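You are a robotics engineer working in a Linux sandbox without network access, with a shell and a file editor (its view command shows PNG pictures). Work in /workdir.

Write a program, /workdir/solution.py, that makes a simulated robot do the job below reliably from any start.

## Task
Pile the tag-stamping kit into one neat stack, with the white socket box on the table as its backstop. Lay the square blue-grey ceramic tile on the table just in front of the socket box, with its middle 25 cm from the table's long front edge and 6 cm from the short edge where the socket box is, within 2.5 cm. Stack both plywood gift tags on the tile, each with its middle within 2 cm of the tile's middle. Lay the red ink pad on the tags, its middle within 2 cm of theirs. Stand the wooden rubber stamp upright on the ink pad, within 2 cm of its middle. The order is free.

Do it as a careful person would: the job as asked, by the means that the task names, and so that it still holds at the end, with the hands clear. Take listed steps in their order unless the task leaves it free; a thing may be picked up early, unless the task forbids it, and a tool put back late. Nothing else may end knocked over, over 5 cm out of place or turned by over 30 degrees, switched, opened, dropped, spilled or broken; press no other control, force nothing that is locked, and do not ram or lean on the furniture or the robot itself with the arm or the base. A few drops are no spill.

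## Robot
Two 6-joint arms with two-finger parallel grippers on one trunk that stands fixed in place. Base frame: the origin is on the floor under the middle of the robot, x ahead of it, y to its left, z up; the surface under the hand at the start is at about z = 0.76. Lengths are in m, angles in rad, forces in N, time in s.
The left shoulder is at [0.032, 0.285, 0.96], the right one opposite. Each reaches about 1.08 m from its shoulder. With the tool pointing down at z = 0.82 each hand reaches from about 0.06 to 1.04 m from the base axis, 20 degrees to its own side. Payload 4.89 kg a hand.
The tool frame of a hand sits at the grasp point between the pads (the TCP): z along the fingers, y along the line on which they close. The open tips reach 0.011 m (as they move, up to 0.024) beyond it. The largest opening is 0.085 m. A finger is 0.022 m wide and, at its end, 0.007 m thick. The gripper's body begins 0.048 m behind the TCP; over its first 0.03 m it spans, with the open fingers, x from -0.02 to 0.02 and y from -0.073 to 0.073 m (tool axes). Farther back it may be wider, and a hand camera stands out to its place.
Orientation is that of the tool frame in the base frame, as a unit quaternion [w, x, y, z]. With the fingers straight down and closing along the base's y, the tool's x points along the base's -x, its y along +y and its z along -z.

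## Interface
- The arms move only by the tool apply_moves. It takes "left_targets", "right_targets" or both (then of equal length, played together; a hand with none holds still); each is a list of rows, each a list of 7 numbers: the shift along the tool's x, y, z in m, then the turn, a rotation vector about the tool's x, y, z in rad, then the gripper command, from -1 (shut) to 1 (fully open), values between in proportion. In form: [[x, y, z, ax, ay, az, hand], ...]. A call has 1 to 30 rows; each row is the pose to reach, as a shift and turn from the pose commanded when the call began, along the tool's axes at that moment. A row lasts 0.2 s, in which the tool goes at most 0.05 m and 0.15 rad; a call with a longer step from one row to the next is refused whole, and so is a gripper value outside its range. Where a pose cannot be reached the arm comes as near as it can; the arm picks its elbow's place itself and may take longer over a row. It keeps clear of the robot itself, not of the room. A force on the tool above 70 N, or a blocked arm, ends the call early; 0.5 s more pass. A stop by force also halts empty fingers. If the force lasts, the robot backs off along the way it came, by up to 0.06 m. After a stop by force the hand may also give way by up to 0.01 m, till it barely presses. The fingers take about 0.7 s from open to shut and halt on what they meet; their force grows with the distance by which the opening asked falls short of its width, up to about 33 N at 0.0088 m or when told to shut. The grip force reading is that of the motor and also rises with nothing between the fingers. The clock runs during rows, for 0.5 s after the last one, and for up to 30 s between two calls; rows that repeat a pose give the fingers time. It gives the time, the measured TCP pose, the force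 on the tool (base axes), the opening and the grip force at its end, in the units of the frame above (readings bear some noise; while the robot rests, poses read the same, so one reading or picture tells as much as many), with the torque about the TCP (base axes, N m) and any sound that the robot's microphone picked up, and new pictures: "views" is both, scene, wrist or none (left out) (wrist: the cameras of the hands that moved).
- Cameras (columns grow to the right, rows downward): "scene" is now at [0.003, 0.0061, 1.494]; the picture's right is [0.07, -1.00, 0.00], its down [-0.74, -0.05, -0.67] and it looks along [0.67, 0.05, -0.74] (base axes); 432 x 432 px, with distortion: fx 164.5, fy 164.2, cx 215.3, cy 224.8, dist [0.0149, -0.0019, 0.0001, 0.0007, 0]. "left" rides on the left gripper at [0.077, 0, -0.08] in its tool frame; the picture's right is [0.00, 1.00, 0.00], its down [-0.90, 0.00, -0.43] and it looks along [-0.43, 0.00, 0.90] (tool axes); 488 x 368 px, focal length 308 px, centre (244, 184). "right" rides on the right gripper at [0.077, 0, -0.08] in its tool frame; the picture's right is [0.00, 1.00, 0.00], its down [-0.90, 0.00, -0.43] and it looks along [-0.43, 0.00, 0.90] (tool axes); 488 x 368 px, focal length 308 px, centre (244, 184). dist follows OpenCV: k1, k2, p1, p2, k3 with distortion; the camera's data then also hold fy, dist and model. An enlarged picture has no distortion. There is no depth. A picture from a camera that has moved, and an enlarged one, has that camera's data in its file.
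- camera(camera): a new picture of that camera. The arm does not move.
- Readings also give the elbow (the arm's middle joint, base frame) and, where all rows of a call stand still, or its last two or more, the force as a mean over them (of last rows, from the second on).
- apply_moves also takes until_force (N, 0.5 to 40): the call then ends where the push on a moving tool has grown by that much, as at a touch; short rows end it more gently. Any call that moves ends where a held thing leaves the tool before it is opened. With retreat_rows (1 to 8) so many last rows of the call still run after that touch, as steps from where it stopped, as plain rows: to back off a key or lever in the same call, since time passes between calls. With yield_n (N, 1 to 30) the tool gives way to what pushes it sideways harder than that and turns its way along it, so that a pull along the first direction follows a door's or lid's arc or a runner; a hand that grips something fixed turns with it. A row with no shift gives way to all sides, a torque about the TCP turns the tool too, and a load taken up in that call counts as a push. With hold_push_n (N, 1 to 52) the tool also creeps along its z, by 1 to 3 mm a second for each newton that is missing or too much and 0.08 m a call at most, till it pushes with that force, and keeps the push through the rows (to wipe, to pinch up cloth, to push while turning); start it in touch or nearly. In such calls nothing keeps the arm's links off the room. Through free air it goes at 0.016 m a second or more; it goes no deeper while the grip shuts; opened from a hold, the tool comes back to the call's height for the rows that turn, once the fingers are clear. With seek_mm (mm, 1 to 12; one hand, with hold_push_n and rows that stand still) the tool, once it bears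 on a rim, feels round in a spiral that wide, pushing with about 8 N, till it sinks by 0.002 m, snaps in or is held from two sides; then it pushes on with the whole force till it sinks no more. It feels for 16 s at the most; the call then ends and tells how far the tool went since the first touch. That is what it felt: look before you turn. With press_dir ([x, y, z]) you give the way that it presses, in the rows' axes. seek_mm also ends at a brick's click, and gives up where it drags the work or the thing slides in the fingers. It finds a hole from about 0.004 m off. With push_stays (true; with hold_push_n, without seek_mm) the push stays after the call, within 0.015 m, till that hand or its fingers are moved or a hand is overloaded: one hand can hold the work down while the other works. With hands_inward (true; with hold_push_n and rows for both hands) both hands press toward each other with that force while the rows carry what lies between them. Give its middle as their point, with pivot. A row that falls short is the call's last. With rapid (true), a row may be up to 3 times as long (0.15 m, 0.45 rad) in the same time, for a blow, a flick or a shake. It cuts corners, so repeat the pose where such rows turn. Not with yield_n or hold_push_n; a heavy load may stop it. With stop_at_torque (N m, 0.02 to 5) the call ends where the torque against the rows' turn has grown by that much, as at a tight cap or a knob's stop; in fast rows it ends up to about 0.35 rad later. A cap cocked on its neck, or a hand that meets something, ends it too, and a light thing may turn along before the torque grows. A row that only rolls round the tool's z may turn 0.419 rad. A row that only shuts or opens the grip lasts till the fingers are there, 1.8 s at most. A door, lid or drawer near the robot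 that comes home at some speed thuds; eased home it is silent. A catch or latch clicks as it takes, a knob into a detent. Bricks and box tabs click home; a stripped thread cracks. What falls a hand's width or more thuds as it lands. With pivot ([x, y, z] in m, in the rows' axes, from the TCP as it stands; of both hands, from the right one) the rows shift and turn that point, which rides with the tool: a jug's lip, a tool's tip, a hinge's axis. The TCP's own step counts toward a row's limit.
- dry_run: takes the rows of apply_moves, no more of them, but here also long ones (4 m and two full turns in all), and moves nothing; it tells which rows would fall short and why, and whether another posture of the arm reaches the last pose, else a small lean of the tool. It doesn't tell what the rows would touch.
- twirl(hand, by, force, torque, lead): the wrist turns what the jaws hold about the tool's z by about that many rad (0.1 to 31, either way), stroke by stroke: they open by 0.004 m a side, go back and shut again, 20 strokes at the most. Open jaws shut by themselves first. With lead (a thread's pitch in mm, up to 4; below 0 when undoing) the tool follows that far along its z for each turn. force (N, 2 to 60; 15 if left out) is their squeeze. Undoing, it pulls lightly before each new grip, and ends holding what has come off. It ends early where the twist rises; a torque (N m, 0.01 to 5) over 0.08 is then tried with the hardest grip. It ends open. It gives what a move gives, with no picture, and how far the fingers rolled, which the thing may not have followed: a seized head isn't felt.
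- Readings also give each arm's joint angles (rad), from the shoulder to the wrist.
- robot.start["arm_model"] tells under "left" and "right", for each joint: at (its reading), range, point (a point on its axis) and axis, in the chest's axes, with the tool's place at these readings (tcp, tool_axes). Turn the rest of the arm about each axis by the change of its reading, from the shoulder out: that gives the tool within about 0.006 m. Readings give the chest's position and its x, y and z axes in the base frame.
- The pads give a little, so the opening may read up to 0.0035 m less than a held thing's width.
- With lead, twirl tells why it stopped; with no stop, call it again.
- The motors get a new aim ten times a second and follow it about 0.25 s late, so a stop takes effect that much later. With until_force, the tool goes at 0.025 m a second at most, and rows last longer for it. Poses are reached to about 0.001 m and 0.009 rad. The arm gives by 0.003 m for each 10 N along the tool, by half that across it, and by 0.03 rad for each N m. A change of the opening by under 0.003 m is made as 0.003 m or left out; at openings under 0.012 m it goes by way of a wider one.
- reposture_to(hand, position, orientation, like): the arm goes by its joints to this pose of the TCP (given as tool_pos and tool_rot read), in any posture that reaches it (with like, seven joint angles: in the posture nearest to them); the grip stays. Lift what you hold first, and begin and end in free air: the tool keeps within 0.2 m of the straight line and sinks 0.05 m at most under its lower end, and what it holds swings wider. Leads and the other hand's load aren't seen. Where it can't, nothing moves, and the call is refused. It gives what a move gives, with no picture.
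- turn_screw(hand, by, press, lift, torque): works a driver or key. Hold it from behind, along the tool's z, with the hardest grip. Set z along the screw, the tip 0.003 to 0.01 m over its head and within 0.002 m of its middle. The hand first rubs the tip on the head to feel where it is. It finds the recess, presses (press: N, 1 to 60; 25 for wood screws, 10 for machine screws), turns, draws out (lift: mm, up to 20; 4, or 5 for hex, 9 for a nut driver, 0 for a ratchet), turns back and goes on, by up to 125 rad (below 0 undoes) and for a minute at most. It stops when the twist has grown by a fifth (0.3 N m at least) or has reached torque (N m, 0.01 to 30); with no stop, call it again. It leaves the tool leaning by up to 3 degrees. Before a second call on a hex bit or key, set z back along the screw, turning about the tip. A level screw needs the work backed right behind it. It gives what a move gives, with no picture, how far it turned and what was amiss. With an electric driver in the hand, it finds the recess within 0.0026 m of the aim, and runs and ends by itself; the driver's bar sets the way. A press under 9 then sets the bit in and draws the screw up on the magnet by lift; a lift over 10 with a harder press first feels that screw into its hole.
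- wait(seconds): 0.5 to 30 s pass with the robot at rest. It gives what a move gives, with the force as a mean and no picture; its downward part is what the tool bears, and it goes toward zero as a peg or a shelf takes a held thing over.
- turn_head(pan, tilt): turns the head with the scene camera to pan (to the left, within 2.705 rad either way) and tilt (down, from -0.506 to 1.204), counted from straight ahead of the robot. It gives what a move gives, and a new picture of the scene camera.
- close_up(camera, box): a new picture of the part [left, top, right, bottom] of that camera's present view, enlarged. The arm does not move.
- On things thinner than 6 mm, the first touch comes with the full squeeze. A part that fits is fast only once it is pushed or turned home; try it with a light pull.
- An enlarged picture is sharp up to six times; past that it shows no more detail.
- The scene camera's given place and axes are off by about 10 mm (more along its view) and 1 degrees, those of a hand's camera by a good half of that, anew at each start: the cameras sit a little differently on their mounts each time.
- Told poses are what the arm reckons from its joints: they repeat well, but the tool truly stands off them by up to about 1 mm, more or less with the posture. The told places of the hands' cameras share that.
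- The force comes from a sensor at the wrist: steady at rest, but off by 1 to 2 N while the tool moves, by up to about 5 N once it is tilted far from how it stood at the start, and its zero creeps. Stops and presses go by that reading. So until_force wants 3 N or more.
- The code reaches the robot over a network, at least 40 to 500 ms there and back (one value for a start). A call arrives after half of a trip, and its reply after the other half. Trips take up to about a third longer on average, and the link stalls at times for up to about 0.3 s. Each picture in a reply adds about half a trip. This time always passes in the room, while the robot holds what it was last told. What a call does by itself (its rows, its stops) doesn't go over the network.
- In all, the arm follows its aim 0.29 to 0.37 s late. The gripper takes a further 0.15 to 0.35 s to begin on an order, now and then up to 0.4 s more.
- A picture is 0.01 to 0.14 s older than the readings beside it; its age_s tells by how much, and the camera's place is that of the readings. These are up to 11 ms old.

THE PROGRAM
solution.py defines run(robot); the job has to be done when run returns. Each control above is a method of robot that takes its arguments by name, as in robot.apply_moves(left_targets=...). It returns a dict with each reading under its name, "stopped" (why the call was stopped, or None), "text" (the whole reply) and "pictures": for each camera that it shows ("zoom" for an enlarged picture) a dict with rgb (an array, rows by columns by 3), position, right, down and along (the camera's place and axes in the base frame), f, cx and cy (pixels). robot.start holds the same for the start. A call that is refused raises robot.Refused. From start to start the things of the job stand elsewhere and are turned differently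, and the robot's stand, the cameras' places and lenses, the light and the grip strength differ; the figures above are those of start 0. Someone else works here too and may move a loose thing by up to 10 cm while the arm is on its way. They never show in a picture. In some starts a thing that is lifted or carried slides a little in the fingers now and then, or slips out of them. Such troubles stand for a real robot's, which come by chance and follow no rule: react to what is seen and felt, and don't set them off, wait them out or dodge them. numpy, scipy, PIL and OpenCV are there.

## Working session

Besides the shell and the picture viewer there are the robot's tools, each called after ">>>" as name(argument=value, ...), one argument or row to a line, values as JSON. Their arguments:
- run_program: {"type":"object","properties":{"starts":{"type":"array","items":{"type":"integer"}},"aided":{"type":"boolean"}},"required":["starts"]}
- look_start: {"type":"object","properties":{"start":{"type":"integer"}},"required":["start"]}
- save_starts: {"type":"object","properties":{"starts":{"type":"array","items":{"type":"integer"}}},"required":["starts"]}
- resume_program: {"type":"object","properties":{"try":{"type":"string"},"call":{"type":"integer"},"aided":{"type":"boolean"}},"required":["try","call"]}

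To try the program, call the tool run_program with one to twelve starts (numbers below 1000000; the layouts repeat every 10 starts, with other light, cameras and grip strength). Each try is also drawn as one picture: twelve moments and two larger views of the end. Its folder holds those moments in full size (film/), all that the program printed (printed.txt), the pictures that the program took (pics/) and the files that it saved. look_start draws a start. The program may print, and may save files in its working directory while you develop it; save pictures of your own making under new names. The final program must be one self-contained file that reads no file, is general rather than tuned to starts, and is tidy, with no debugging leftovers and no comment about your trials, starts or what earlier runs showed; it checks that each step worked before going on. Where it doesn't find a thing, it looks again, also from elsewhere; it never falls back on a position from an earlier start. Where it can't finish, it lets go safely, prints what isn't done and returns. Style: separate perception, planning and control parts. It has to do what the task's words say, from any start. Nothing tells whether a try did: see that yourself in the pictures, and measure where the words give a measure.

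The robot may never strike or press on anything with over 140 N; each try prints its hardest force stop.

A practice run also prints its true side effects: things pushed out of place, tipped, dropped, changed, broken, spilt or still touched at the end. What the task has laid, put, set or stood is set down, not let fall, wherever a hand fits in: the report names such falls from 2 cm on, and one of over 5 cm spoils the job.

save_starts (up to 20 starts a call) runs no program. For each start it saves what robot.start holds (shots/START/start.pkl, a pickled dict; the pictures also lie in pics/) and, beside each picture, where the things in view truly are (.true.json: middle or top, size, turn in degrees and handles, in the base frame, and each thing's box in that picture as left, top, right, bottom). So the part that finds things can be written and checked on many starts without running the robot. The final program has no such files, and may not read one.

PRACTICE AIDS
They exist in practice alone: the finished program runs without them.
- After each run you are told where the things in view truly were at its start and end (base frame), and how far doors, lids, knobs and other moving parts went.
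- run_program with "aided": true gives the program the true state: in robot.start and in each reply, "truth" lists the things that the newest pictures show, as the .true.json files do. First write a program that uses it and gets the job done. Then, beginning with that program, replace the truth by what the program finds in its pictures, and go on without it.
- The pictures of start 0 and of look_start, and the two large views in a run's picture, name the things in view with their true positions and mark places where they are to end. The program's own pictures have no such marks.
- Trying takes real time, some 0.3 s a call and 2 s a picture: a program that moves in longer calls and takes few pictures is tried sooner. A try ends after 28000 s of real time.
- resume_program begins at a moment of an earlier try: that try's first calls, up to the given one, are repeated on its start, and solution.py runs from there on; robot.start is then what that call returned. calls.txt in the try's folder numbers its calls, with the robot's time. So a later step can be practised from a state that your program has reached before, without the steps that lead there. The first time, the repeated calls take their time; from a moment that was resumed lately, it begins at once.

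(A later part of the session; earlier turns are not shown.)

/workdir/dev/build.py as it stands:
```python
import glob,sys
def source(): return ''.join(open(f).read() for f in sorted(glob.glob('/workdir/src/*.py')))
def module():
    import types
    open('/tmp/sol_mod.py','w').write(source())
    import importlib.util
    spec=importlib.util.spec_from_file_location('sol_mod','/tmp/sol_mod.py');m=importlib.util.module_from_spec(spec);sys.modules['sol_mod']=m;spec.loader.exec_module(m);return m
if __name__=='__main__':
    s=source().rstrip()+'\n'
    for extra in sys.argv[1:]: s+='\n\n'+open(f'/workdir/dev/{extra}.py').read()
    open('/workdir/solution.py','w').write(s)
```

View /workdir/viz/ends26.png

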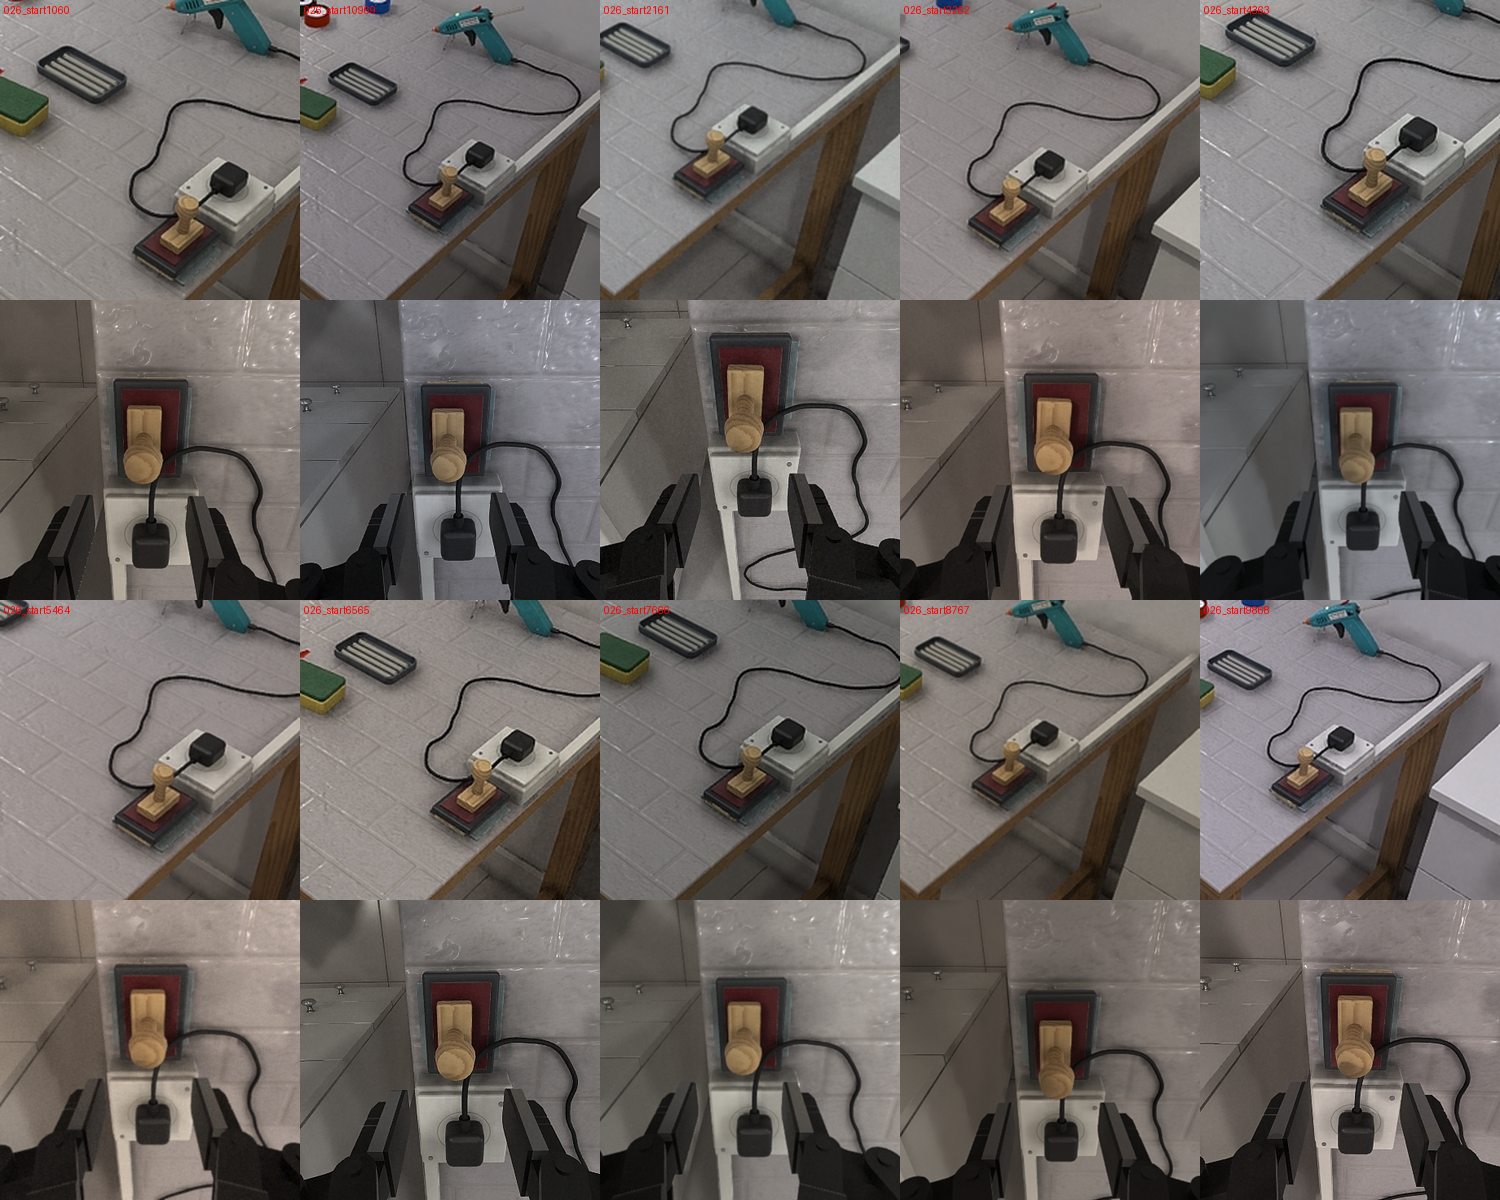

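View /workdir/viz/026_start7666.png

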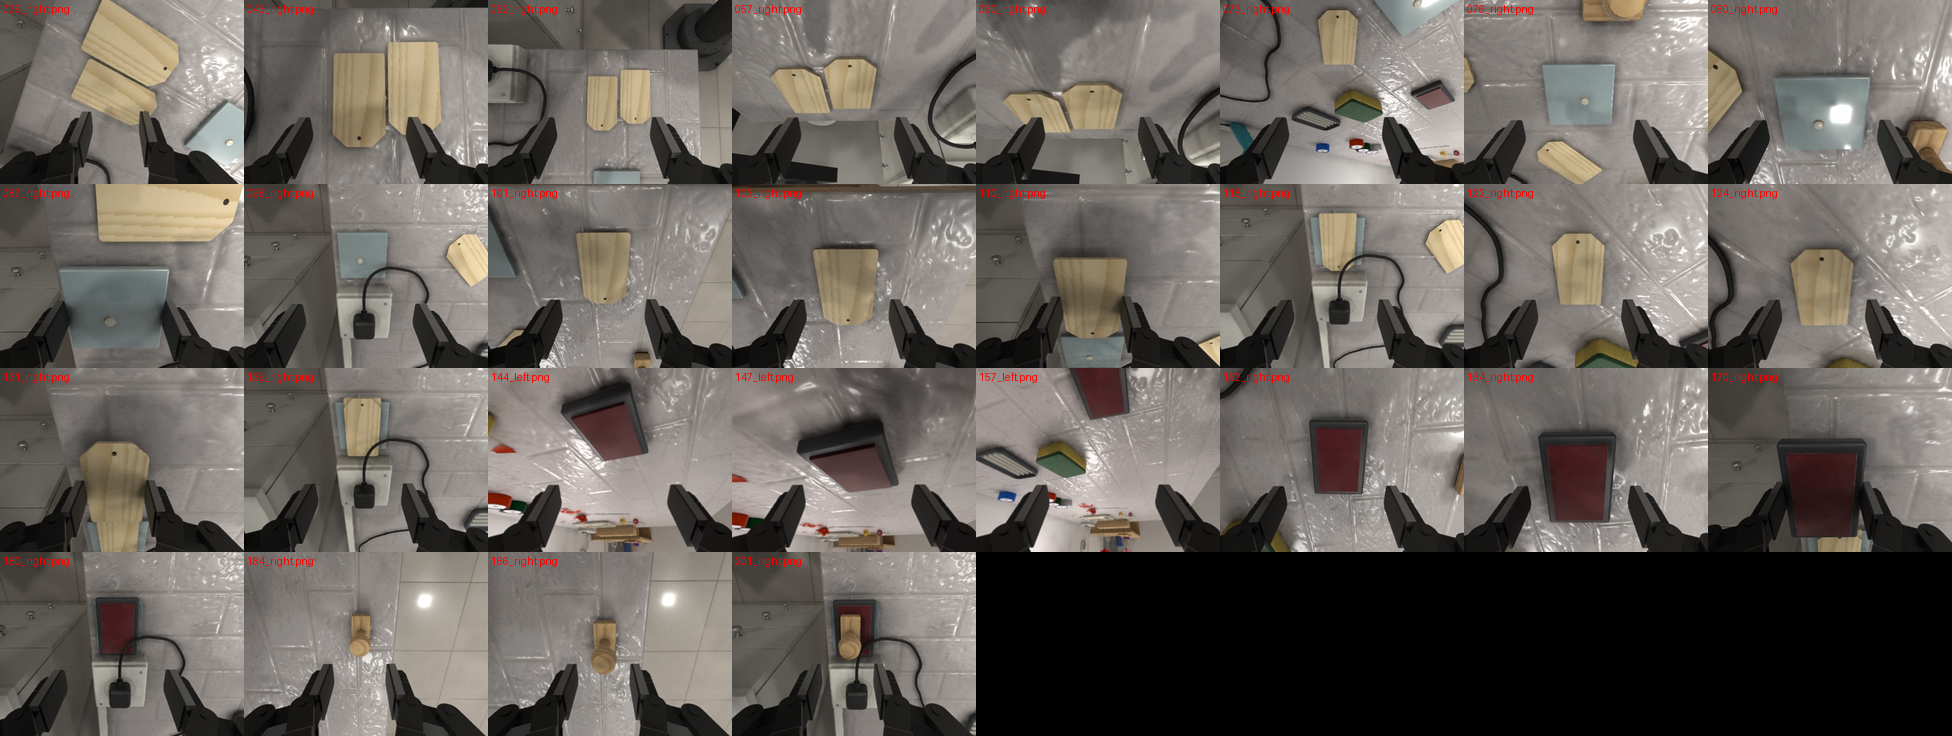

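View /workdir/viz/026_start10969.png

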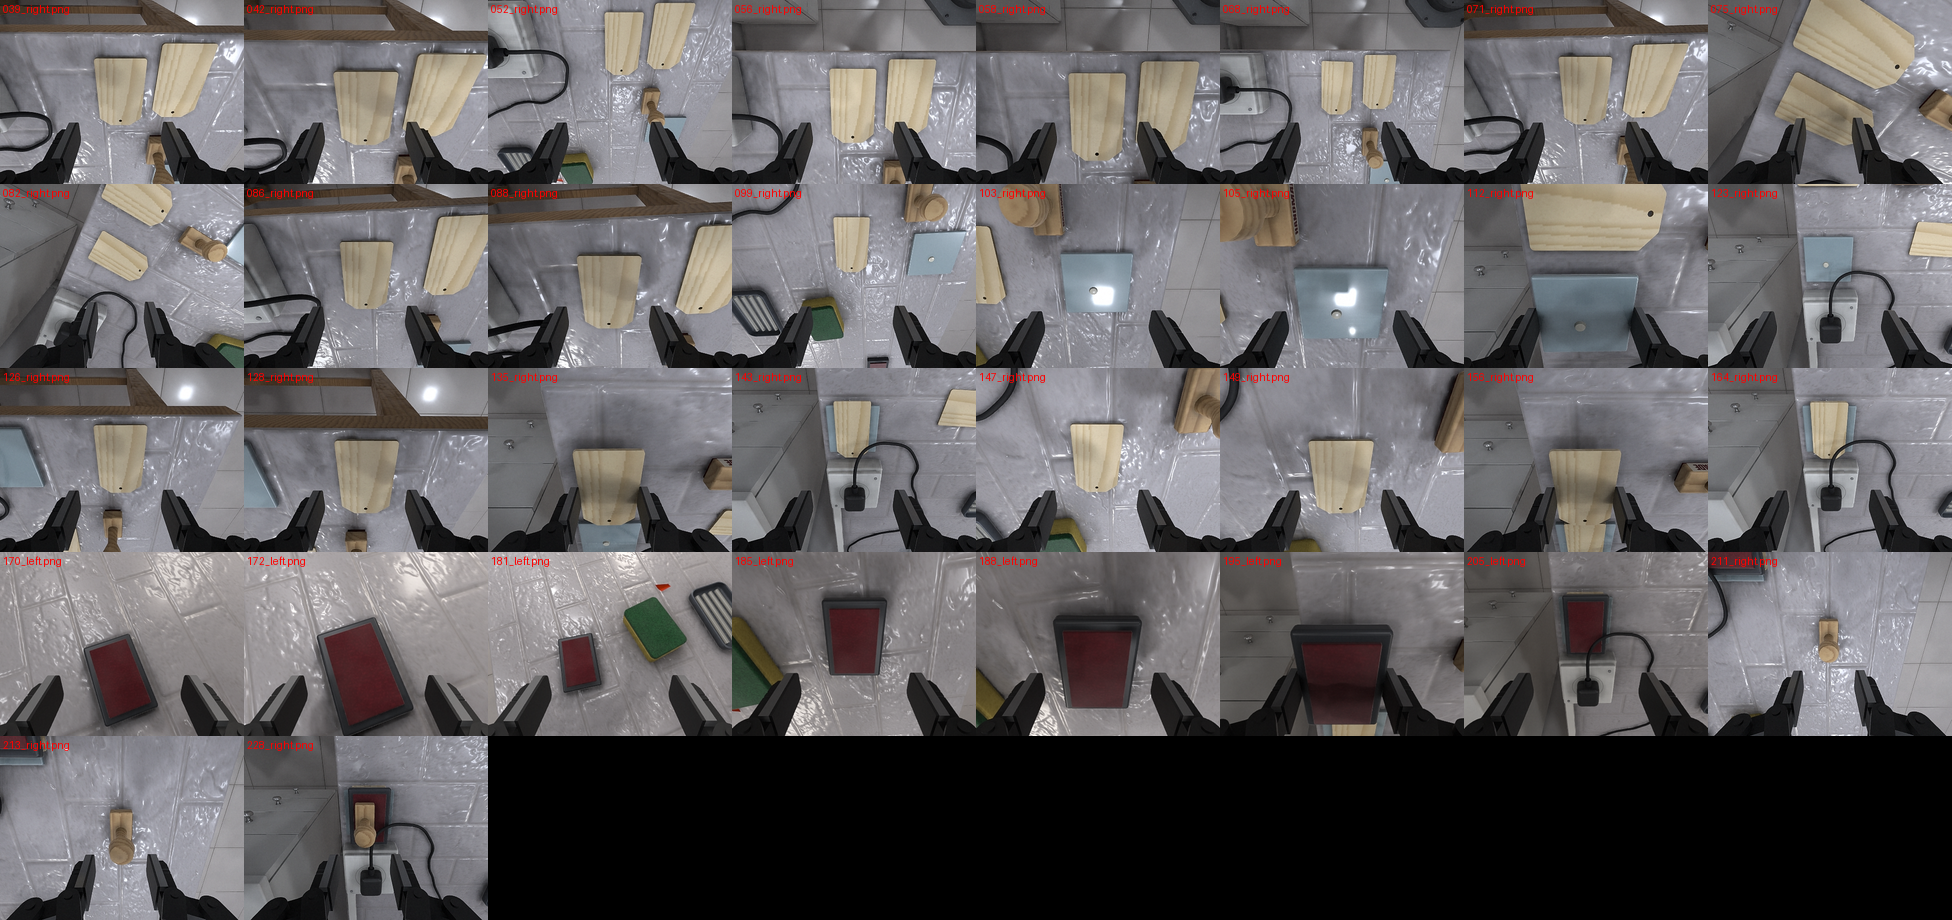

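>>> run_program(
  starts=[170,271,372,473,574,675,776,877,978,1079],
)

```text
start 170: the program ran to its end; ended at 429 s after 169 calls; force stops 0; side effects: none; picture: runs/027_start170/film.png
truly, at the start (base frame, m): drip tile middle [0.718, 0.046, 0.763], turned -135.0 degrees; craft table top top [1.248, 0.166, 0.76], turned -135.0 degrees; plywood gift tag middle [0.634, -0.125, 0.761], turned -135.0 degrees; plywood gift tag middle [0.557, -0.071, 0.761], turned -135.0 degrees; ink pad middle [0.994, 0.119, 0.767], turned -135.0 degrees; rubber stamp middle [0.739, -0.051, 0.792], turned -135.0 degrees; glue gun plug middle [0.757, -0.261, 0.803], turned -135.0 degrees
truly, at the end (base frame, m): drip tile middle [0.686, -0.195, 0.763], turned -135.0 degrees; craft table top top [1.248, 0.166, 0.76], turned -135.0 degrees; plywood gift tag middle [0.69, -0.201, 0.767], turned -45.0 degrees; plywood gift tag middle [0.688, -0.195, 0.77], turned -45.0 degrees; ink pad middle [0.689, -0.198, 0.779], turned 135.0 degrees; rubber stamp middle [0.683, -0.198, 0.819], turned 135.0 degrees; pencil middle [0.378, -0.689, 0.824], turned -132.0 degrees; foam bud middle [0.393, -0.767, 0.839], turned -135.0 degrees; foam bud middle [0.428, -0.802, 0.839], turned -135.0 degrees; foam bud middle [0.357, -0.802, 0.839], turned -135.0 degrees; foam bud tray middle [0.41, -0.82, 0.835], turned -135.0 degrees; foam bud middle [0.463, -0.838, 0.839], turned -135.0 degrees; foam bud middle [0.393, -0.838, 0.839], turned -135.0 degrees
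truly, parts that move: glue gun switch turns from -12 (shut) to 12 (open) degrees: 12 at the start, 12 to 12 on the way, 12 at the end
Setback: something has been moved
The kit is stacked.

start 271: the program ran to its end; ended at 437 s after 187 calls; force stops 0; side effects: none; picture: runs/027_start271/film.png
truly, at the start (base frame, m): drip tile middle [0.815, 0.09, 0.763], turned -135.0 degrees; craft table top top [1.354, 0.202, 0.76], turned -135.0 degrees; plywood gift tag middle [0.836, -0.025, 0.761], turned -135.0 degrees; plywood gift tag middle [0.729, -0.043, 0.761], turned -135.0 degrees; ink pad middle [1.064, 0.189, 0.767], turned -135.0 degrees; rubber stamp middle [0.929, 0.066, 0.792], turned -135.0 degrees; glue gun plug middle [0.863, -0.226, 0.803], turned -135.0 degrees
truly, at the end (base frame, m): drip tile middle [0.792, -0.158, 0.763], turned 45.0 degrees; craft table top top [1.354, 0.202, 0.76], turned -135.0 degrees; plywood gift tag middle [0.793, -0.16, 0.77], turned 135.0 degrees; plywood gift tag middle [0.793, -0.159, 0.767], turned 135.0 degrees; ink pad middle [0.792, -0.159, 0.779], turned 135.0 degrees; rubber stamp middle [0.786, -0.157, 0.819], turned 133.0 degrees; pencil middle [0.484, -0.654, 0.824], turned -132.0 degrees; foam bud middle [0.499, -0.732, 0.839], turned -135.0 degrees; foam bud middle [0.463, -0.767, 0.839], turned -135.0 degrees; foam bud middle [0.534, -0.767, 0.839], turned -135.0 degrees; foam bud tray middle [0.516, -0.785, 0.835], turned -135.0 degrees; foam bud middle [0.499, -0.803, 0.839], turned -135.0 degrees; foam bud middle [0.569, -0.803, 0.839], turned -135.0 degrees; foam bud middle [0.534, -0.838, 0.839], turned -135.0 degrees
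truly, parts that move: glue gun switch turns from -12 (shut) to 12 (open) degrees: 12 at the start, 12 to 12 on the way, 12 at the end
Setback: the load slipped out of the fingers
Setback: the load slipped out of the fingers
Setback: the load slipped out of the fingers
The kit is stacked.

start 372: the program ran to its end; ended at 278 s after 128 calls; force stops 0; side effects: none; picture: runs/027_start372/film.png
truly, at the start (base frame, m): drip tile middle [0.894, 0.187, 0.763], turned -135.0 degrees; craft table top top [1.283, 0.202, 0.76], turned -135.0 degrees; plywood gift tag middle [0.908, 0.066, 0.761], turned -135.0 degrees; plywood gift tag middle [0.62, 0.002, 0.761], turned -135.0 degrees; ink pad middle [0.975, 0.299, 0.767], turned -135.0 degrees; rubber stamp middle [0.807, 0.165, 0.792], turned -135.0 degrees; glue gun plug middle [0.792, -0.226, 0.803], turned -135.0 degrees; glue gun cord middle [0.943, -0.278, 0.768]
truly, at the end (base frame, m): drip tile middle [0.721, -0.158, 0.763], turned -135.0 degrees; craft table top top [1.283, 0.202, 0.76], turned -135.0 degrees; plywood gift tag middle [0.722, -0.158, 0.767], turned 135.0 degrees; ink pad middle [0.72, -0.156, 0.779], turned 135.0 degrees; rubber stamp middle [0.717, -0.162, 0.819], turned 135.0 degrees; pencil middle [0.414, -0.654, 0.824], turned -132.0 degrees; foam bud middle [0.428, -0.732, 0.839], turned -135.0 degrees; foam bud middle [0.463, -0.767, 0.839], turned -135.0 degrees; foam bud middle [0.392, -0.767, 0.839], turned -135.0 degrees; foam bud tray middle [0.445, -0.785, 0.835], turned -135.0 degrees; foam bud middle [0.428, -0.803, 0.839], turned -135.0 degrees; foam bud middle [0.499, -0.803, 0.839], turned -135.0 degrees; foam bud middle [0.463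, -0.838, 0.839], turned -135.0 degrees
truly, parts that move: glue gun switch turns from -12 (shut) to 12 (open) degrees: 12 at the start, 12 to 12 on the way, 12 at the end
The kit is stacked.

start 473: the program ran to its end; ended at 336 s after 154 calls; force stops 0; side effects: none; picture: runs/027_start473/film.png
truly, at the start (base frame, m): drip tile middle [0.846, 0.099, 0.763], turned 135.0 degrees; craft table top top [1.319, 0.166, 0.76], turned -135.0 degrees; plywood gift tag middle [0.725, -0.128, 0.761], turned -135.0 degrees; plywood gift tag middle [0.661, -0.009, 0.761], turned -135.0 degrees; ink pad middle [0.808, -0.052, 0.767], turned -135.0 degrees; rubber stamp middle [0.911, 0.069, 0.792], turned -135.0 degrees; glue gun plug middle [0.827, -0.262, 0.803], turned -135.0 degrees
truly, at the end (base frame, m): drip tile middle [0.759, -0.193, 0.763], turned 135.0 degrees; craft table top top [1.319, 0.166, 0.76], turned -135.0 degrees; ink pad middle [0.756, -0.194, 0.779], turned 135.0 degrees; rubber stamp middle [0.752, -0.195, 0.819], turned 131.0 degrees; pencil middle [0.449, -0.689, 0.824], turned -132.0 degrees; foam bud middle [0.463, -0.767, 0.839], turned -135.0 degrees; foam bud middle [0.428, -0.803, 0.839], turned -135.0 degrees; foam bud middle [0.499, -0.803, 0.839], turned -135.0 degrees; foam bud tray middle [0.481, -0.82, 0.835], turned -135.0 degrees; foam bud middle [0.463, -0.838, 0.839], turned -135.0 degrees; foam bud middle [0.534, -0.838, 0.839], turned -135.0 degrees
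truly, parts that move: glue gun switch turns from -12 (shut) to 12 (open) degrees: 12 at the start, 12 to 12 on the way, 12 at the end
Setback: something has been moved
The kit is stacked.

start 574: the program ran to its end; ended at 307 s after 144 calls; force stops 0; side effects: none; picture: runs/027_start574/film.png
truly, at the start (base frame, m): drip tile middle [0.937, 0.159, 0.763], turned -135.0 degrees; craft table top top [1.319, 0.166, 0.76], turned -135.0 degrees; plywood gift tag middle [0.941, -0.057, 0.761], turned -135.0 degrees; plywood gift tag middle [0.77, -0.05, 0.761], turned -135.0 degrees; ink pad middle [1.027, 0.031, 0.767], turned -135.0 degrees; rubber stamp middle [0.863, 0.193, 0.792], turned -135.0 degrees; glue gun plug middle [0.827, -0.261, 0.803], turned -135.0 degrees
truly, at the end (base frame, m): drip tile middle [0.758, -0.192, 0.763], turned -135.0 degrees; craft table top top [1.319, 0.166, 0.76], turned -135.0 degrees; ink pad middle [0.754, -0.192, 0.779], turned 135.0 degrees; rubber stamp middle [0.751, -0.196, 0.819], turned 135.0 degrees; pencil middle [0.449, -0.689, 0.824], turned -132.0 degrees; foam bud middle [0.463, -0.767, 0.839], turned -135.0 degrees; foam bud middle [0.428, -0.802, 0.839], turned -135.0 degrees; foam bud middle [0.499, -0.802, 0.839], turned -135.0 degrees; foam bud tray middle [0.481, -0.82, 0.835], turned -135.0 degrees; foam bud middle [0.463, -0.838, 0.839], turned -135.0 degrees; foam bud middle [0.534, -0.838, 0.839], turned -135.0 degrees
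truly, parts that move: loaded glue stick slides from 0 (shut) to 62 (open) mm: 0 at the start, 0 to 0 on the way, 0 at the end; glue gun trigger slides from 0 (shut) to 10 (open) mm: -0 at the start, -0 to -0 on the way, -0 at the end
The kit is stacked.

start 675: the program ran to its end; ended at 291 s after 140 calls; force stops 0; side effects: none; picture: runs/027_start675/film.png
truly, at the start (base frame, m): drip tile middle [0.743, 0.021, 0.763], turned -135.0 degrees; craft table top top [1.283, 0.131, 0.76], turned -135.0 degrees; plywood gift tag middle [0.689, -0.115, 0.761], turned -135.0 degrees; plywood gift tag middle [0.602, -0.075, 0.761], turned -135.0 degrees; ink pad middle [0.823, 0.106, 0.767], turned -135.0 degrees; rubber stamp middle [0.907, -0.111, 0.792], turned -135.0 degrees; glue gun plug middle [0.792, -0.297, 0.803], turned -135.0 degrees; glue gun cord middle [0.944, -0.348, 0.768]
truly, at the end (base frame, m): drip tile middle [0.723, -0.229, 0.763], turned 135.0 degrees; craft table top top [1.283, 0.131, 0.76], turned -135.0 degrees; plywood gift tag middle [0.724, -0.229, 0.767], turned 135.0 degrees; ink pad middle [0.723, -0.228, 0.779], turned 135.0 degrees; rubber stamp middle [0.716, -0.231, 0.819], turned 135.0 degrees; pencil middle [0.414, -0.725, 0.824], turned -132.0 degrees; foam bud middle [0.428, -0.802, 0.839], turned -135.0 degrees; foam bud middle [0.463, -0.838, 0.839], turned -135.0 degrees; foam bud tray middle [0.446, -0.856, 0.835], turned -135.0 degrees
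truly, parts that move: loaded glue stick slides from 0 (shut) to 62 (open) mm: 0 at the start, 0 to 0 on the way, 0 at the end; glue gun trigger slides from 0 (shut) to 10 (open) mm: -0 at the start, -0 to -0 on the way, -0 at the end
The kit is stacked.

start 776: the program ran to its end; ended at 392 s after 202 calls; force stops 0; side effects: none; picture: runs/027_start776/film.png
truly, at the start (base frame, m): drip tile middle [0.822, 0.013, 0.763], turned -135.0 degrees; craft table top top [1.319, 0.166, 0.76], turned -135.0 degrees; plywood gift tag middle [0.733, -0.104, 0.761], turned -135.0 degrees; plywood gift tag middle [0.688, -0.074, 0.761], turned -135.0 degrees; ink pad middle [1.022, 0.126, 0.767], turned -135.0 degrees; rubber stamp middle [0.779, 0.098, 0.792], turned -135.0 degrees; glue gun plug middle [0.827, -0.262, 0.803], turned -135.0 degrees
truly, at the end (base frame, m): drip tile middle [0.756, -0.194, 0.763], turned -135.0 degrees; craft table top top [1.319, 0.166, 0.76], turned -135.0 degrees; plywood gift tag middle [0.757, -0.195, 0.77], turned 135.0 degrees; plywood gift tag middle [0.757, -0.196, 0.767], turned 135.0 degrees; ink pad middle [0.755, -0.196, 0.779], turned 135.0 degrees; rubber stamp middle [0.751, -0.196, 0.819], turned 135.0 degrees; pencil middle [0.449, -0.689, 0.824], turned -132.0 degrees; foam bud middle [0.463, -0.767, 0.839], turned -135.0 degrees; foam bud tray middle [0.481, -0.82, 0.835], turned -135.0 degrees
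truly, parts that move: glue gun switch turns from -12 (shut) to 12 (open) degrees: 12 at the start, 12 to 12 on the way, 12 at the end; glue gun trigger slides from 0 (shut) to 10 (open) mm: -0 at the start, -0 to -0 on the way, -0 at the end
Setback: something has been moved
Setback: the load slipped out of the fingers
Setback: the load slipped out of the fingers
Setback: the load slipped out of the fingers
The kit is stacked.

start 877: the program ran to its end; ended at 360 s after 145 calls; force stops 0; side effects: none; picture: runs/027_start877/film.png
truly, at the start (base frame, m): drip tile middle [0.841, 0.064, 0.763], turned -135.0 degrees; craft table top top [1.354, 0.202, 0.76], turned -135.0 degrees; plywood gift tag middle [0.868, -0.04, 0.761], turned -135.0 degrees; plywood gift tag middle [0.679, 0.008, 0.761], turned -135.0 degrees; ink pad middle [1.017, 0.287, 0.767], turned -135.0 degrees; rubber stamp middle [0.783, -0.065, 0.792], turned -135.0 degrees; glue gun plug middle [0.863, -0.226, 0.803], turned -135.0 degrees
truly, at the end (base frame, m): drip tile middle [0.792, -0.158, 0.763], turned -136.0 degrees; craft table top top [1.354, 0.202, 0.76], turned -135.0 degrees; plywood gift tag middle [0.792, -0.158, 0.767], turned 135.0 degrees; plywood gift tag middle [0.793, -0.16, 0.77], turned 135.0 degrees; ink pad middle [0.792, -0.157, 0.779], turned 135.0 degrees; rubber stamp middle [0.785, -0.156, 0.819], turned 133.0 degrees; pencil middle [0.484, -0.654, 0.824], turned -132.0 degrees; foam bud middle [0.499, -0.732, 0.839], turned -135.0 degrees; foam bud middle [0.463, -0.767, 0.839], turned -135.0 degrees; foam bud middle [0.534, -0.767, 0.839], turned -135.0 degrees; foam bud tray middle [0.516, -0.785, 0.835], turned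 -135.0 degrees; foam bud middle [0.569, -0.803, 0.839], turned -135.0 degrees
truly, parts that move: glue gun switch turns from -12 (shut) to 12 (open) degrees: 12 at the start, 12 to 12 on the way, 12 at the end
The kit is stacked.

start 978: the program ran to its end; ended at 174 s after 64 calls; force stops 0; side effects: none; picture: runs/027_start978/film.png
truly, at the start (base frame, m): drip tile middle [0.824, 0.081, 0.763], turned -135.0 degrees; craft table top top [1.354, 0.202, 0.76], turned -135.0 degrees; plywood gift tag middle [0.89, -0.018, 0.761], turned -135.0 degrees; plywood gift tag middle [0.707, -0.001, 0.761], turned -135.0 degrees; ink pad middle [0.912, 0.181, 0.767], turned -135.0 degrees; rubber stamp middle [0.769, -0.097, 0.792], turned -135.0 degrees; glue gun plug middle [0.863, -0.226, 0.803], turned -135.0 degrees
truly, at the end (base frame, m): drip tile middle [0.824, 0.081, 0.763], turned -135.0 degrees; craft table top top [1.354, 0.202, 0.76], turned -135.0 degrees; plywood gift tag middle [0.89, -0.018, 0.761], turned -135.0 degrees; plywood gift tag middle [0.713, 0.01, 0.761], turned -107.0 degrees; ink pad middle [0.912, 0.181, 0.767], turned -135.0 degrees; rubber stamp middle [0.769, -0.097, 0.792], turned -135.0 degrees; pencil middle [0.484, -0.654, 0.824], turned -132.0 degrees; foam bud middle [0.499, -0.732, 0.839], turned -135.0 degrees; foam bud middle [0.463, -0.767, 0.839], turned -135.0 degrees; foam bud middle [0.534, -0.767, 0.839], turned -135.0 degrees; foam bud tray middle [0.516, -0.785, 0.835], turned -135.0 degrees; foam bud middle [0.499, -0.803, 0.839], turned -135.0 degrees; foam bud middle [0.569, -0.803, 0.839], turned -135.0 degrees; foam bud middle [0.534, -0.838, 0.839], turned -135.0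 degrees
truly, parts that move: glue gun switch turns from -12 (shut) to 12 (open) degrees: 12 at the start, 12 to 12 on the way, 12 at the end; loaded glue stick slides from 0 (shut) to 62 (open) mm: 0 at the start, 0 to 0 on the way, 0 at the end
Setback: the load slipped out of the fingers
Stopped: the next layer cannot be found or reached. Not on the stack: tile, gift tag, gift tag, ink pad, stamp.

start 1079: the program ran to its end; ended at 357 s after 160 calls; force stops 0; side effects: none; picture: runs/027_start1079/film.png
truly, at the start (base frame, m): drip tile middle [0.779, 0.055, 0.763], turned -135.0 degrees; craft table top top [1.319, 0.166, 0.76], turned -135.0 degrees; plywood gift tag middle [0.723, -0.134, 0.761], turned -135.0 degrees; plywood gift tag middle [0.67, -0.1, 0.761], turned -135.0 degrees; ink pad middle [1.091, 0.26, 0.767], turned -135.0 degrees; rubber stamp middle [0.752, -0.033, 0.792], turned -135.0 degrees; glue gun plug middle [0.827, -0.262, 0.803], turned -135.0 degrees
truly, at the end (base frame, m): drip tile middle [0.756, -0.194, 0.763], turned 135.0 degrees; craft table top top [1.319, 0.166, 0.76], turned -135.0 degrees; plywood gift tag middle [0.757, -0.195, 0.77], turned 135.0 degrees; plywood gift tag middle [0.757, -0.195, 0.767], turned 135.0 degrees; ink pad middle [0.757, -0.195, 0.779], turned 135.0 degrees; rubber stamp middle [0.752, -0.198, 0.819], turned 135.0 degrees; pencil middle [0.449, -0.689, 0.824], turned -132.0 degrees; foam bud middle [0.463, -0.767, 0.839], turned -135.0 degrees; foam bud middle [0.499, -0.803, 0.839], turned -135.0 degrees; foam bud tray middle [0.481, -0.82, 0.835], turned -135.0 degrees; foam bud middle [0.534, -0.838, 0.839], turned -135.0 degrees
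truly, parts that move: glue gun switch turns from -12 (shut) to 12 (open) degrees: 12 at the start, 12 to 12 on the way, 12 at the end
The kit is stacked.
```

```bash
cd /workdir; cat runs/027_start978/calls.txt | awk '{printf "%s %s %s | ", $1,$2,$4}'; echo; ls runs/027_start978/pics/*.png | xargs -n1 basename | tr '\n' ' '; cat dev/debug.py; cat dev/mkres.sh; cat dev/t_track.py | head -60; cat > dev/sheet.py <<'E'
import glob,sys
from PIL import Image,ImageDraw
run,a,b,n,W=sys.argv[1],*map(int,sys.argv[2:6])
fs=sorted(glob.glob(f'/workdir/runs/{run}/pics/*.png'))
fs=[f for f in fs if a<=int(f.split('/')[-1][:3])<=b]
H=W*3//4
out=Image.new('RGB',(W*n,H*((len(fs)+n-1)//n)))
for i,f in enumerate(fs):
    im=Image.open(f).convert('RGB');im.thumbnail((W,H),Image.LANCZOS)
    out.paste(im,(W*(i%n),H*(i//n)))
    ImageDraw.Draw(out).text((W*(i%n)+3,H*(i//n)+3),f.split('/')[-1],fill=(255,0,0))
out.save('/workdir/viz/a.png')
E
python3 dev/sheet.py 027_start978 1 200 6 320
```

```text
1 3.1 apply_moves | 2 5.9 apply_moves | 3 7.0 turn_head | 4 7.3 close_up | 5 13.9 close_up | 6 18.4 apply_moves | 7 18.6 camera | 8 21.8 apply_moves | 9 22.0 camera | 10 25.9 apply_moves | 11 26.0 camera | 12 31.7 apply_moves | 13 33.8 apply_moves | 14 33.9 camera | 15 39.6 apply_moves | 16 41.2 apply_moves | 17 44.9 apply_moves | 18 45.0 camera | 19 48.3 apply_moves | 20 48.5 camera | 21 52.9 apply_moves | 22 53.1 camera | 23 57.4 apply_moves | 24 57.5 camera | 25 59.4 apply_moves | 26 59.5 camera | 27 90.1 apply_moves | 28 93.5 apply_moves | 29 93.6 close_up | 30 94.2 camera | 31 96.5 apply_moves | 32 96.6 camera | 33 98.4 apply_moves | 34 100.8 apply_moves | 35 101.7 apply_moves | 36 103.7 apply_moves | 37 105.9 apply_moves | 38 108.2 apply_moves | 39 110.2 apply_moves | 40 110.3 camera | 41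 117.2 apply_moves | 42 121.5 apply_moves | 43 121.6 camera | 44 125.0 apply_moves | 45 125.2 camera | 46 129.1 apply_moves | 47 129.2 camera | 48 135.4 apply_moves | 49 137.6 apply_moves | 50 137.7 camera | 51 143.5 apply_moves | 52 145.0 apply_moves | 53 148.7 apply_moves | 54 148.9 camera | 55 152.3 apply_moves | 56 152.4 camera | 57 157.0 apply_moves | 58 157.2 camera | 59 161.6 apply_moves | 60 161.7 camera | 61 163.9 apply_moves | 62 164.1 camera | 63 171.9 apply_moves | 64 173.7 apply_moves | 
000_left.png 000_right.png 000_scene.png 004_scene.png 005_zoom.png 006_zoom.png 009_left.png 012_left.png 014_left.png 018_left.png 024_right.png 026_right.png 029_right.png 031_right.png 034_right.png 038_zoom.png 039_right.png 042_right.png 052_right.png 056_left.png 059_left.png 061_left.png 065_left.png 070_right.png 073_right.png 075_right.png 078_right.png 080_right.png # ---- development recorder
import pickle, time
_run = run
_NAMES = {'tile': 'drip tile', 'gift tag': 'plywood gift tag', 'ink pad': 'ink pad', 'stamp': 'rubber stamp'}
class _Proxy:
    def __init__(s, robot):
        s._r = robot; s.Refused = robot.Refused; s.start = robot.start
        s.log = [dict(name='start', kw={}, r={k: v for k, v in robot.start.items()})]
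        s.truth = []
    def __getattr__(s, name):
        f = getattr(s._r, name)
        def call(**kw):
            r = f(**kw)
            s.log.append(dict(name=name, kw=kw, r=dict(r)))
            if r.get('pictures'): s.truth = r.get('truth') or []
            st = r.get('stopped')
            if st and 'as was asked' not in st: print('  #%d STOP' % (len(s.log) - 1), st[:200])
            if 'leant' in r.get('text', ''): print('  #%d LEANT' % (len(s.log) - 1))
            return r
        return call
def _loc(scene, p): return '(%.3f %.3f %.3f)' % tuple(scene.table.coordinates(np.array(p)))
def _err(t):
    c = [x for x in _P.truth if x['name'] == _NAMES[t.kind.name]]
    if not c: return ''
    x = min(c, key=lambda x: np.linalg.norm(x['centre'] - t.middle))
    return 'e%s,%.0f t%s' % (((t.middle - x['centre']) * 1000).round().astype(int), np.degrees(wrap(t.yaw - np.radians(x['yaw']), t.kind.period)), x.get('tilt'))
def _bad(t):
    if t.kind is TAG and t.bottom > .763 and t.tilt < .01: return False
    c = [np.linalg.norm(x['centre'] - t.middle) for x in _P.truth if x['name'] == _NAMES[t.kind.name]]
    return c and min(c) > 0.0065
_update = Scene.update
def _upd(self, view):
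    before = {id(t): t.middle for t in self.things}
    seen = _update(self, view)
    out = []
    for t in self.things:
        d = np.linalg.norm(t.middle - before.get(id(t), 0 * UP))
        if d > 0.004 or (t in seen and view.scale(t.middle) > CLOSE_VIEW and _P.truth and _bad(t)):
            out.append('%s%s %s' % (t.kind.name[-4:], (' MOVED %.0f to %s' % (d * 1000, _loc(self, t.middle))) if d > .004 else '', _err(t)))
    if out: print('  #%d' % (len(_P.log) - 1), ' | '.join(out))
    return seen
Scene.update = _upd
_fih = find_in_hand
def find_in_hand(view, thing, tool):
    f = _fih(view, thing, tool)
    if f is None: print('  #%d in hand: not found' % (len(_P.log) - 1), _err(thing))
    elif _bad(f) or _bad(thing) or f.distance(thing) > .004 or f.tilt > .04: print('  #%d in hand tilt %.0f' % (len(_P.log) - 1, np.degrees(f.tilt)), (tool[:3, :3].T @ (f.middle - thing.middle) * 1000).round(1), np.degrees(wrap(f.yaw - thing.yaw)).round(), _err(f))
    return f
def _wrap_move(name):
    f = getattr(Job, name)
    def g(self, hand, move):
        a = move.approach
        d = '%s %s %s %s h%.0f l%.0f o%.0f' % (name[0], a.arm.side[0].upper(), a.thing.kind.name[-5:] + (' TILT%.0f' % np.degrees(a.thing.tilt) if a.thing.tilt > .02 else ''), _loc(self.scene, a.thing.middle), np.degrees(a.pose[3]), np.degrees(a.pose[4]), a.opening * 1000)
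        if name == 'carry': d += ' off%.0f -> %s%s h%.0f z%.3f' % (a.grip[0, 3] * 1000, 'STACK%+.0f' % (move.lane[1] @ self.scene.table.along * 1000) if move.lane else '', _loc(self.scene, a.holding(move.spot).middle), np.degrees(move.spot[3]), max(a.holding(p).bottom for p in move.route) - self.scene.table.height)
        else: d += ' by %s' % (move.shift @ self.scene.table.axes.T).round(3)
        print('#%d' % len(_P.log), d)
        f(self, hand, move)
        if name == 'carry' and abs(hand.pose[2] - move.spot[2]) > .003: print('  down dz %.1f' % ((hand.pose[2] - move.spot[2]) * 1000))
    setattr(Job, name, g)
_wrap_move('carry'); _wrap_move('slide')
_survey = Job.survey
def _sv(self):
    _survey(self)
    _P.truth = [t for e in _P.log for t in e['r'].get('truth') or []]
    print('survey z %.4f site %s corner %s' % (self.scene.table.height, self.planner.site.round(3), self.scene.table.corner[:2].round(4)), ' | '.join('%s %s' % (t.kind.name[-4:], _err(t)) for t in self.scene.things if _bad(t)))
    pickle.dump((self.scene.table.__dict__, self.scene.clutter, [(t.kind.name, t.pose) for t in self.scene.things], {k: c.__dict__ for k, c in self.cameras.items()}), open('scene.pkl', 'wb'))
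Job.survey = _sv
def run(robot):
    global _P
    _P = _Proxy(robot)
    try: _run(_P)
    finally:
        print('calls', len(_P.log), 'cpu %.0f' % time.process_time())
        if type(robot).__name__ != 'Replay': pickle.dump(_P.log, open('log.pkl', 'wb'))
# run n prelude
sed "s/'RUN', NN/'$1', $2/; s/PRELUDE/${3:-pass}/" dev/res.py > dev/res_.py && python3 dev/build.py debug res_
"""Run Scene.update on logged pictures, from the true state (optionally with one thing displaced)."""
import sys,pickle,time,numpy as np,cv2
from multiprocessing import Pool
from lg import load
from sc import S,parts,load as loadsc
from scipy.spatial.transform import Rotation as R
K={'drip tile':S.TILE,'plywood gift tag':S.TAG,'ink pad':S.PAD,'rubber stamp':S.STAMP}
def cams(run):
    return {k:S.Camera(**v) for k,v in pickle.load(open(f'runs/{run}/scene.pkl','rb'))[3].items()}
def views(run):
    """(index, view, true things, held, side)"""
    L=load(run);sc=loadsc(run);C=cams(run);state={};things=sc.things;opening={'left':1,'right':1}
    for i,e in enumerate(L):
        r=e['r'];state.update({k:v for k,v in r.items() if k.startswith(('left_','right_'))})
        if not r.get('pictures') or i==0 or 'scene' in r['pictures']: continue
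        for k in K:
            tr=[t for t in r['truth'] if t['name']==k];mine=[t for t in things if t.kind is K[k]]
            if len(tr)==2 and sum(np.linalg.norm(a['centre']-b.middle) for a,b in zip(tr,mine))>sum(np.linalg.norm(a['centre']-b.middle) for a,b in zip(tr[::-1],mine)): tr=tr[::-1]
            if len(tr)==1: mine=[min(mine,key=lambda m:np.linalg.norm(m.middle-tr[0]['centre']))]
            for t,m in zip(tr,mine):
                yaw=np.radians(t['yaw'])
                m.pose=S.rigid(np.array(t['centre'])-m.kind.size[2]/2*S.UP,yaw*S.UP)
        (name,p),=r['pictures'].items()
        if name=='zoom': v=S.View(p,C['scene'],sc.table,parts(state,name));held=False
        else:
            w,x,y,z=state[name+'_tool_rot'];tool=S.rigid(state[name+'_tool_pos'],R.from_quat([x,y,z,w]).as_rotvec())
            v=S.View(p,C[name],sc.table,parts(state,name));held=state[name+'_grasp_force']>8
        yield i,v,sc,held,name
def one(run):
    out=[];n=0;rng=np.random.default_rng(1)
    for i,v,sc,held,name in views(run):
        if held or i<29: continue
        s2=S.Scene(sc.table);s2.things=[S.Thing(t.kind,S.moved(t.pose,np.r_[rng.normal(0,.001,2),0])) for t in sc.things]
        for t in sorted(s2.things,key=lambda t:t.bottom): t.pose=s2._rested(t,[o for o in s2.things if o.bottom<t.bottom-.001]).pose
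        if MODE=='move':
            c=[k for k,t in enumerate(sc.things) if not any(o.lies_on(t) for o in sc.things) and (S.likeness(v,t,v.blind[t.kind]) or 0)>.5 and S.thing_edges(v,t,v.blind[t.kind],2).visible>.75]
            if not c: continue
            k=rng.choice(c);d=rng.uniform(.01,.1);t=s2.things[k]
            t.pose=S.moved(t.pose,d*S.direction(rng.uniform(0,6.3)),rng.normal(0,.3))
            if any(t.overlap(o)[0]>0 for o in s2.things if o is not t) and not any(sc.things[k].overlap(o)[0]>0 for o in sc.things if o is not sc.things[k]): continue
            t.pose=s2._rested(t,[o for o in s2.things if o is not t and S.LAYERS.index(o.kind)<=S.LAYERS.index(t.kind)]).pose
        n+=1
        seen=s2.update(v)
        for j,a in enumerate(s2.things):
            b=min((t for t in sc.things if t.kind is a.kind),key=lambda t:np.linalg.norm(t.middle-a.middle))
            e=np.linalg.norm(a.middle-b.middle);y=np.degrees(S.wrap(a.yaw-b.yaw,a.kind.period))
            if e>(.005 if name!='zoom' else .008) or abs(y)>8 or not a.upright: out.append('%s #%d %s %s e%s y%.0f %s %s'%(run,i,name,a.kind.name,((a.middle-b.middle)*1000).round(),y,'seen' if a in seen else '','(moved %.0f)'%(d*1000) if MODE=='move' and j==k else ''))
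    return n,out
if __name__=='__main__':
    MODE=sys.argv[1]
    with Pool(2) as p: res=p.map(one,sys.argv[2:],1)
    for n,o in res:
        for l in o: print(l)
    print(sum(n for n,o in res),'views',sum(len(o) for n,o in res),'errors')
```

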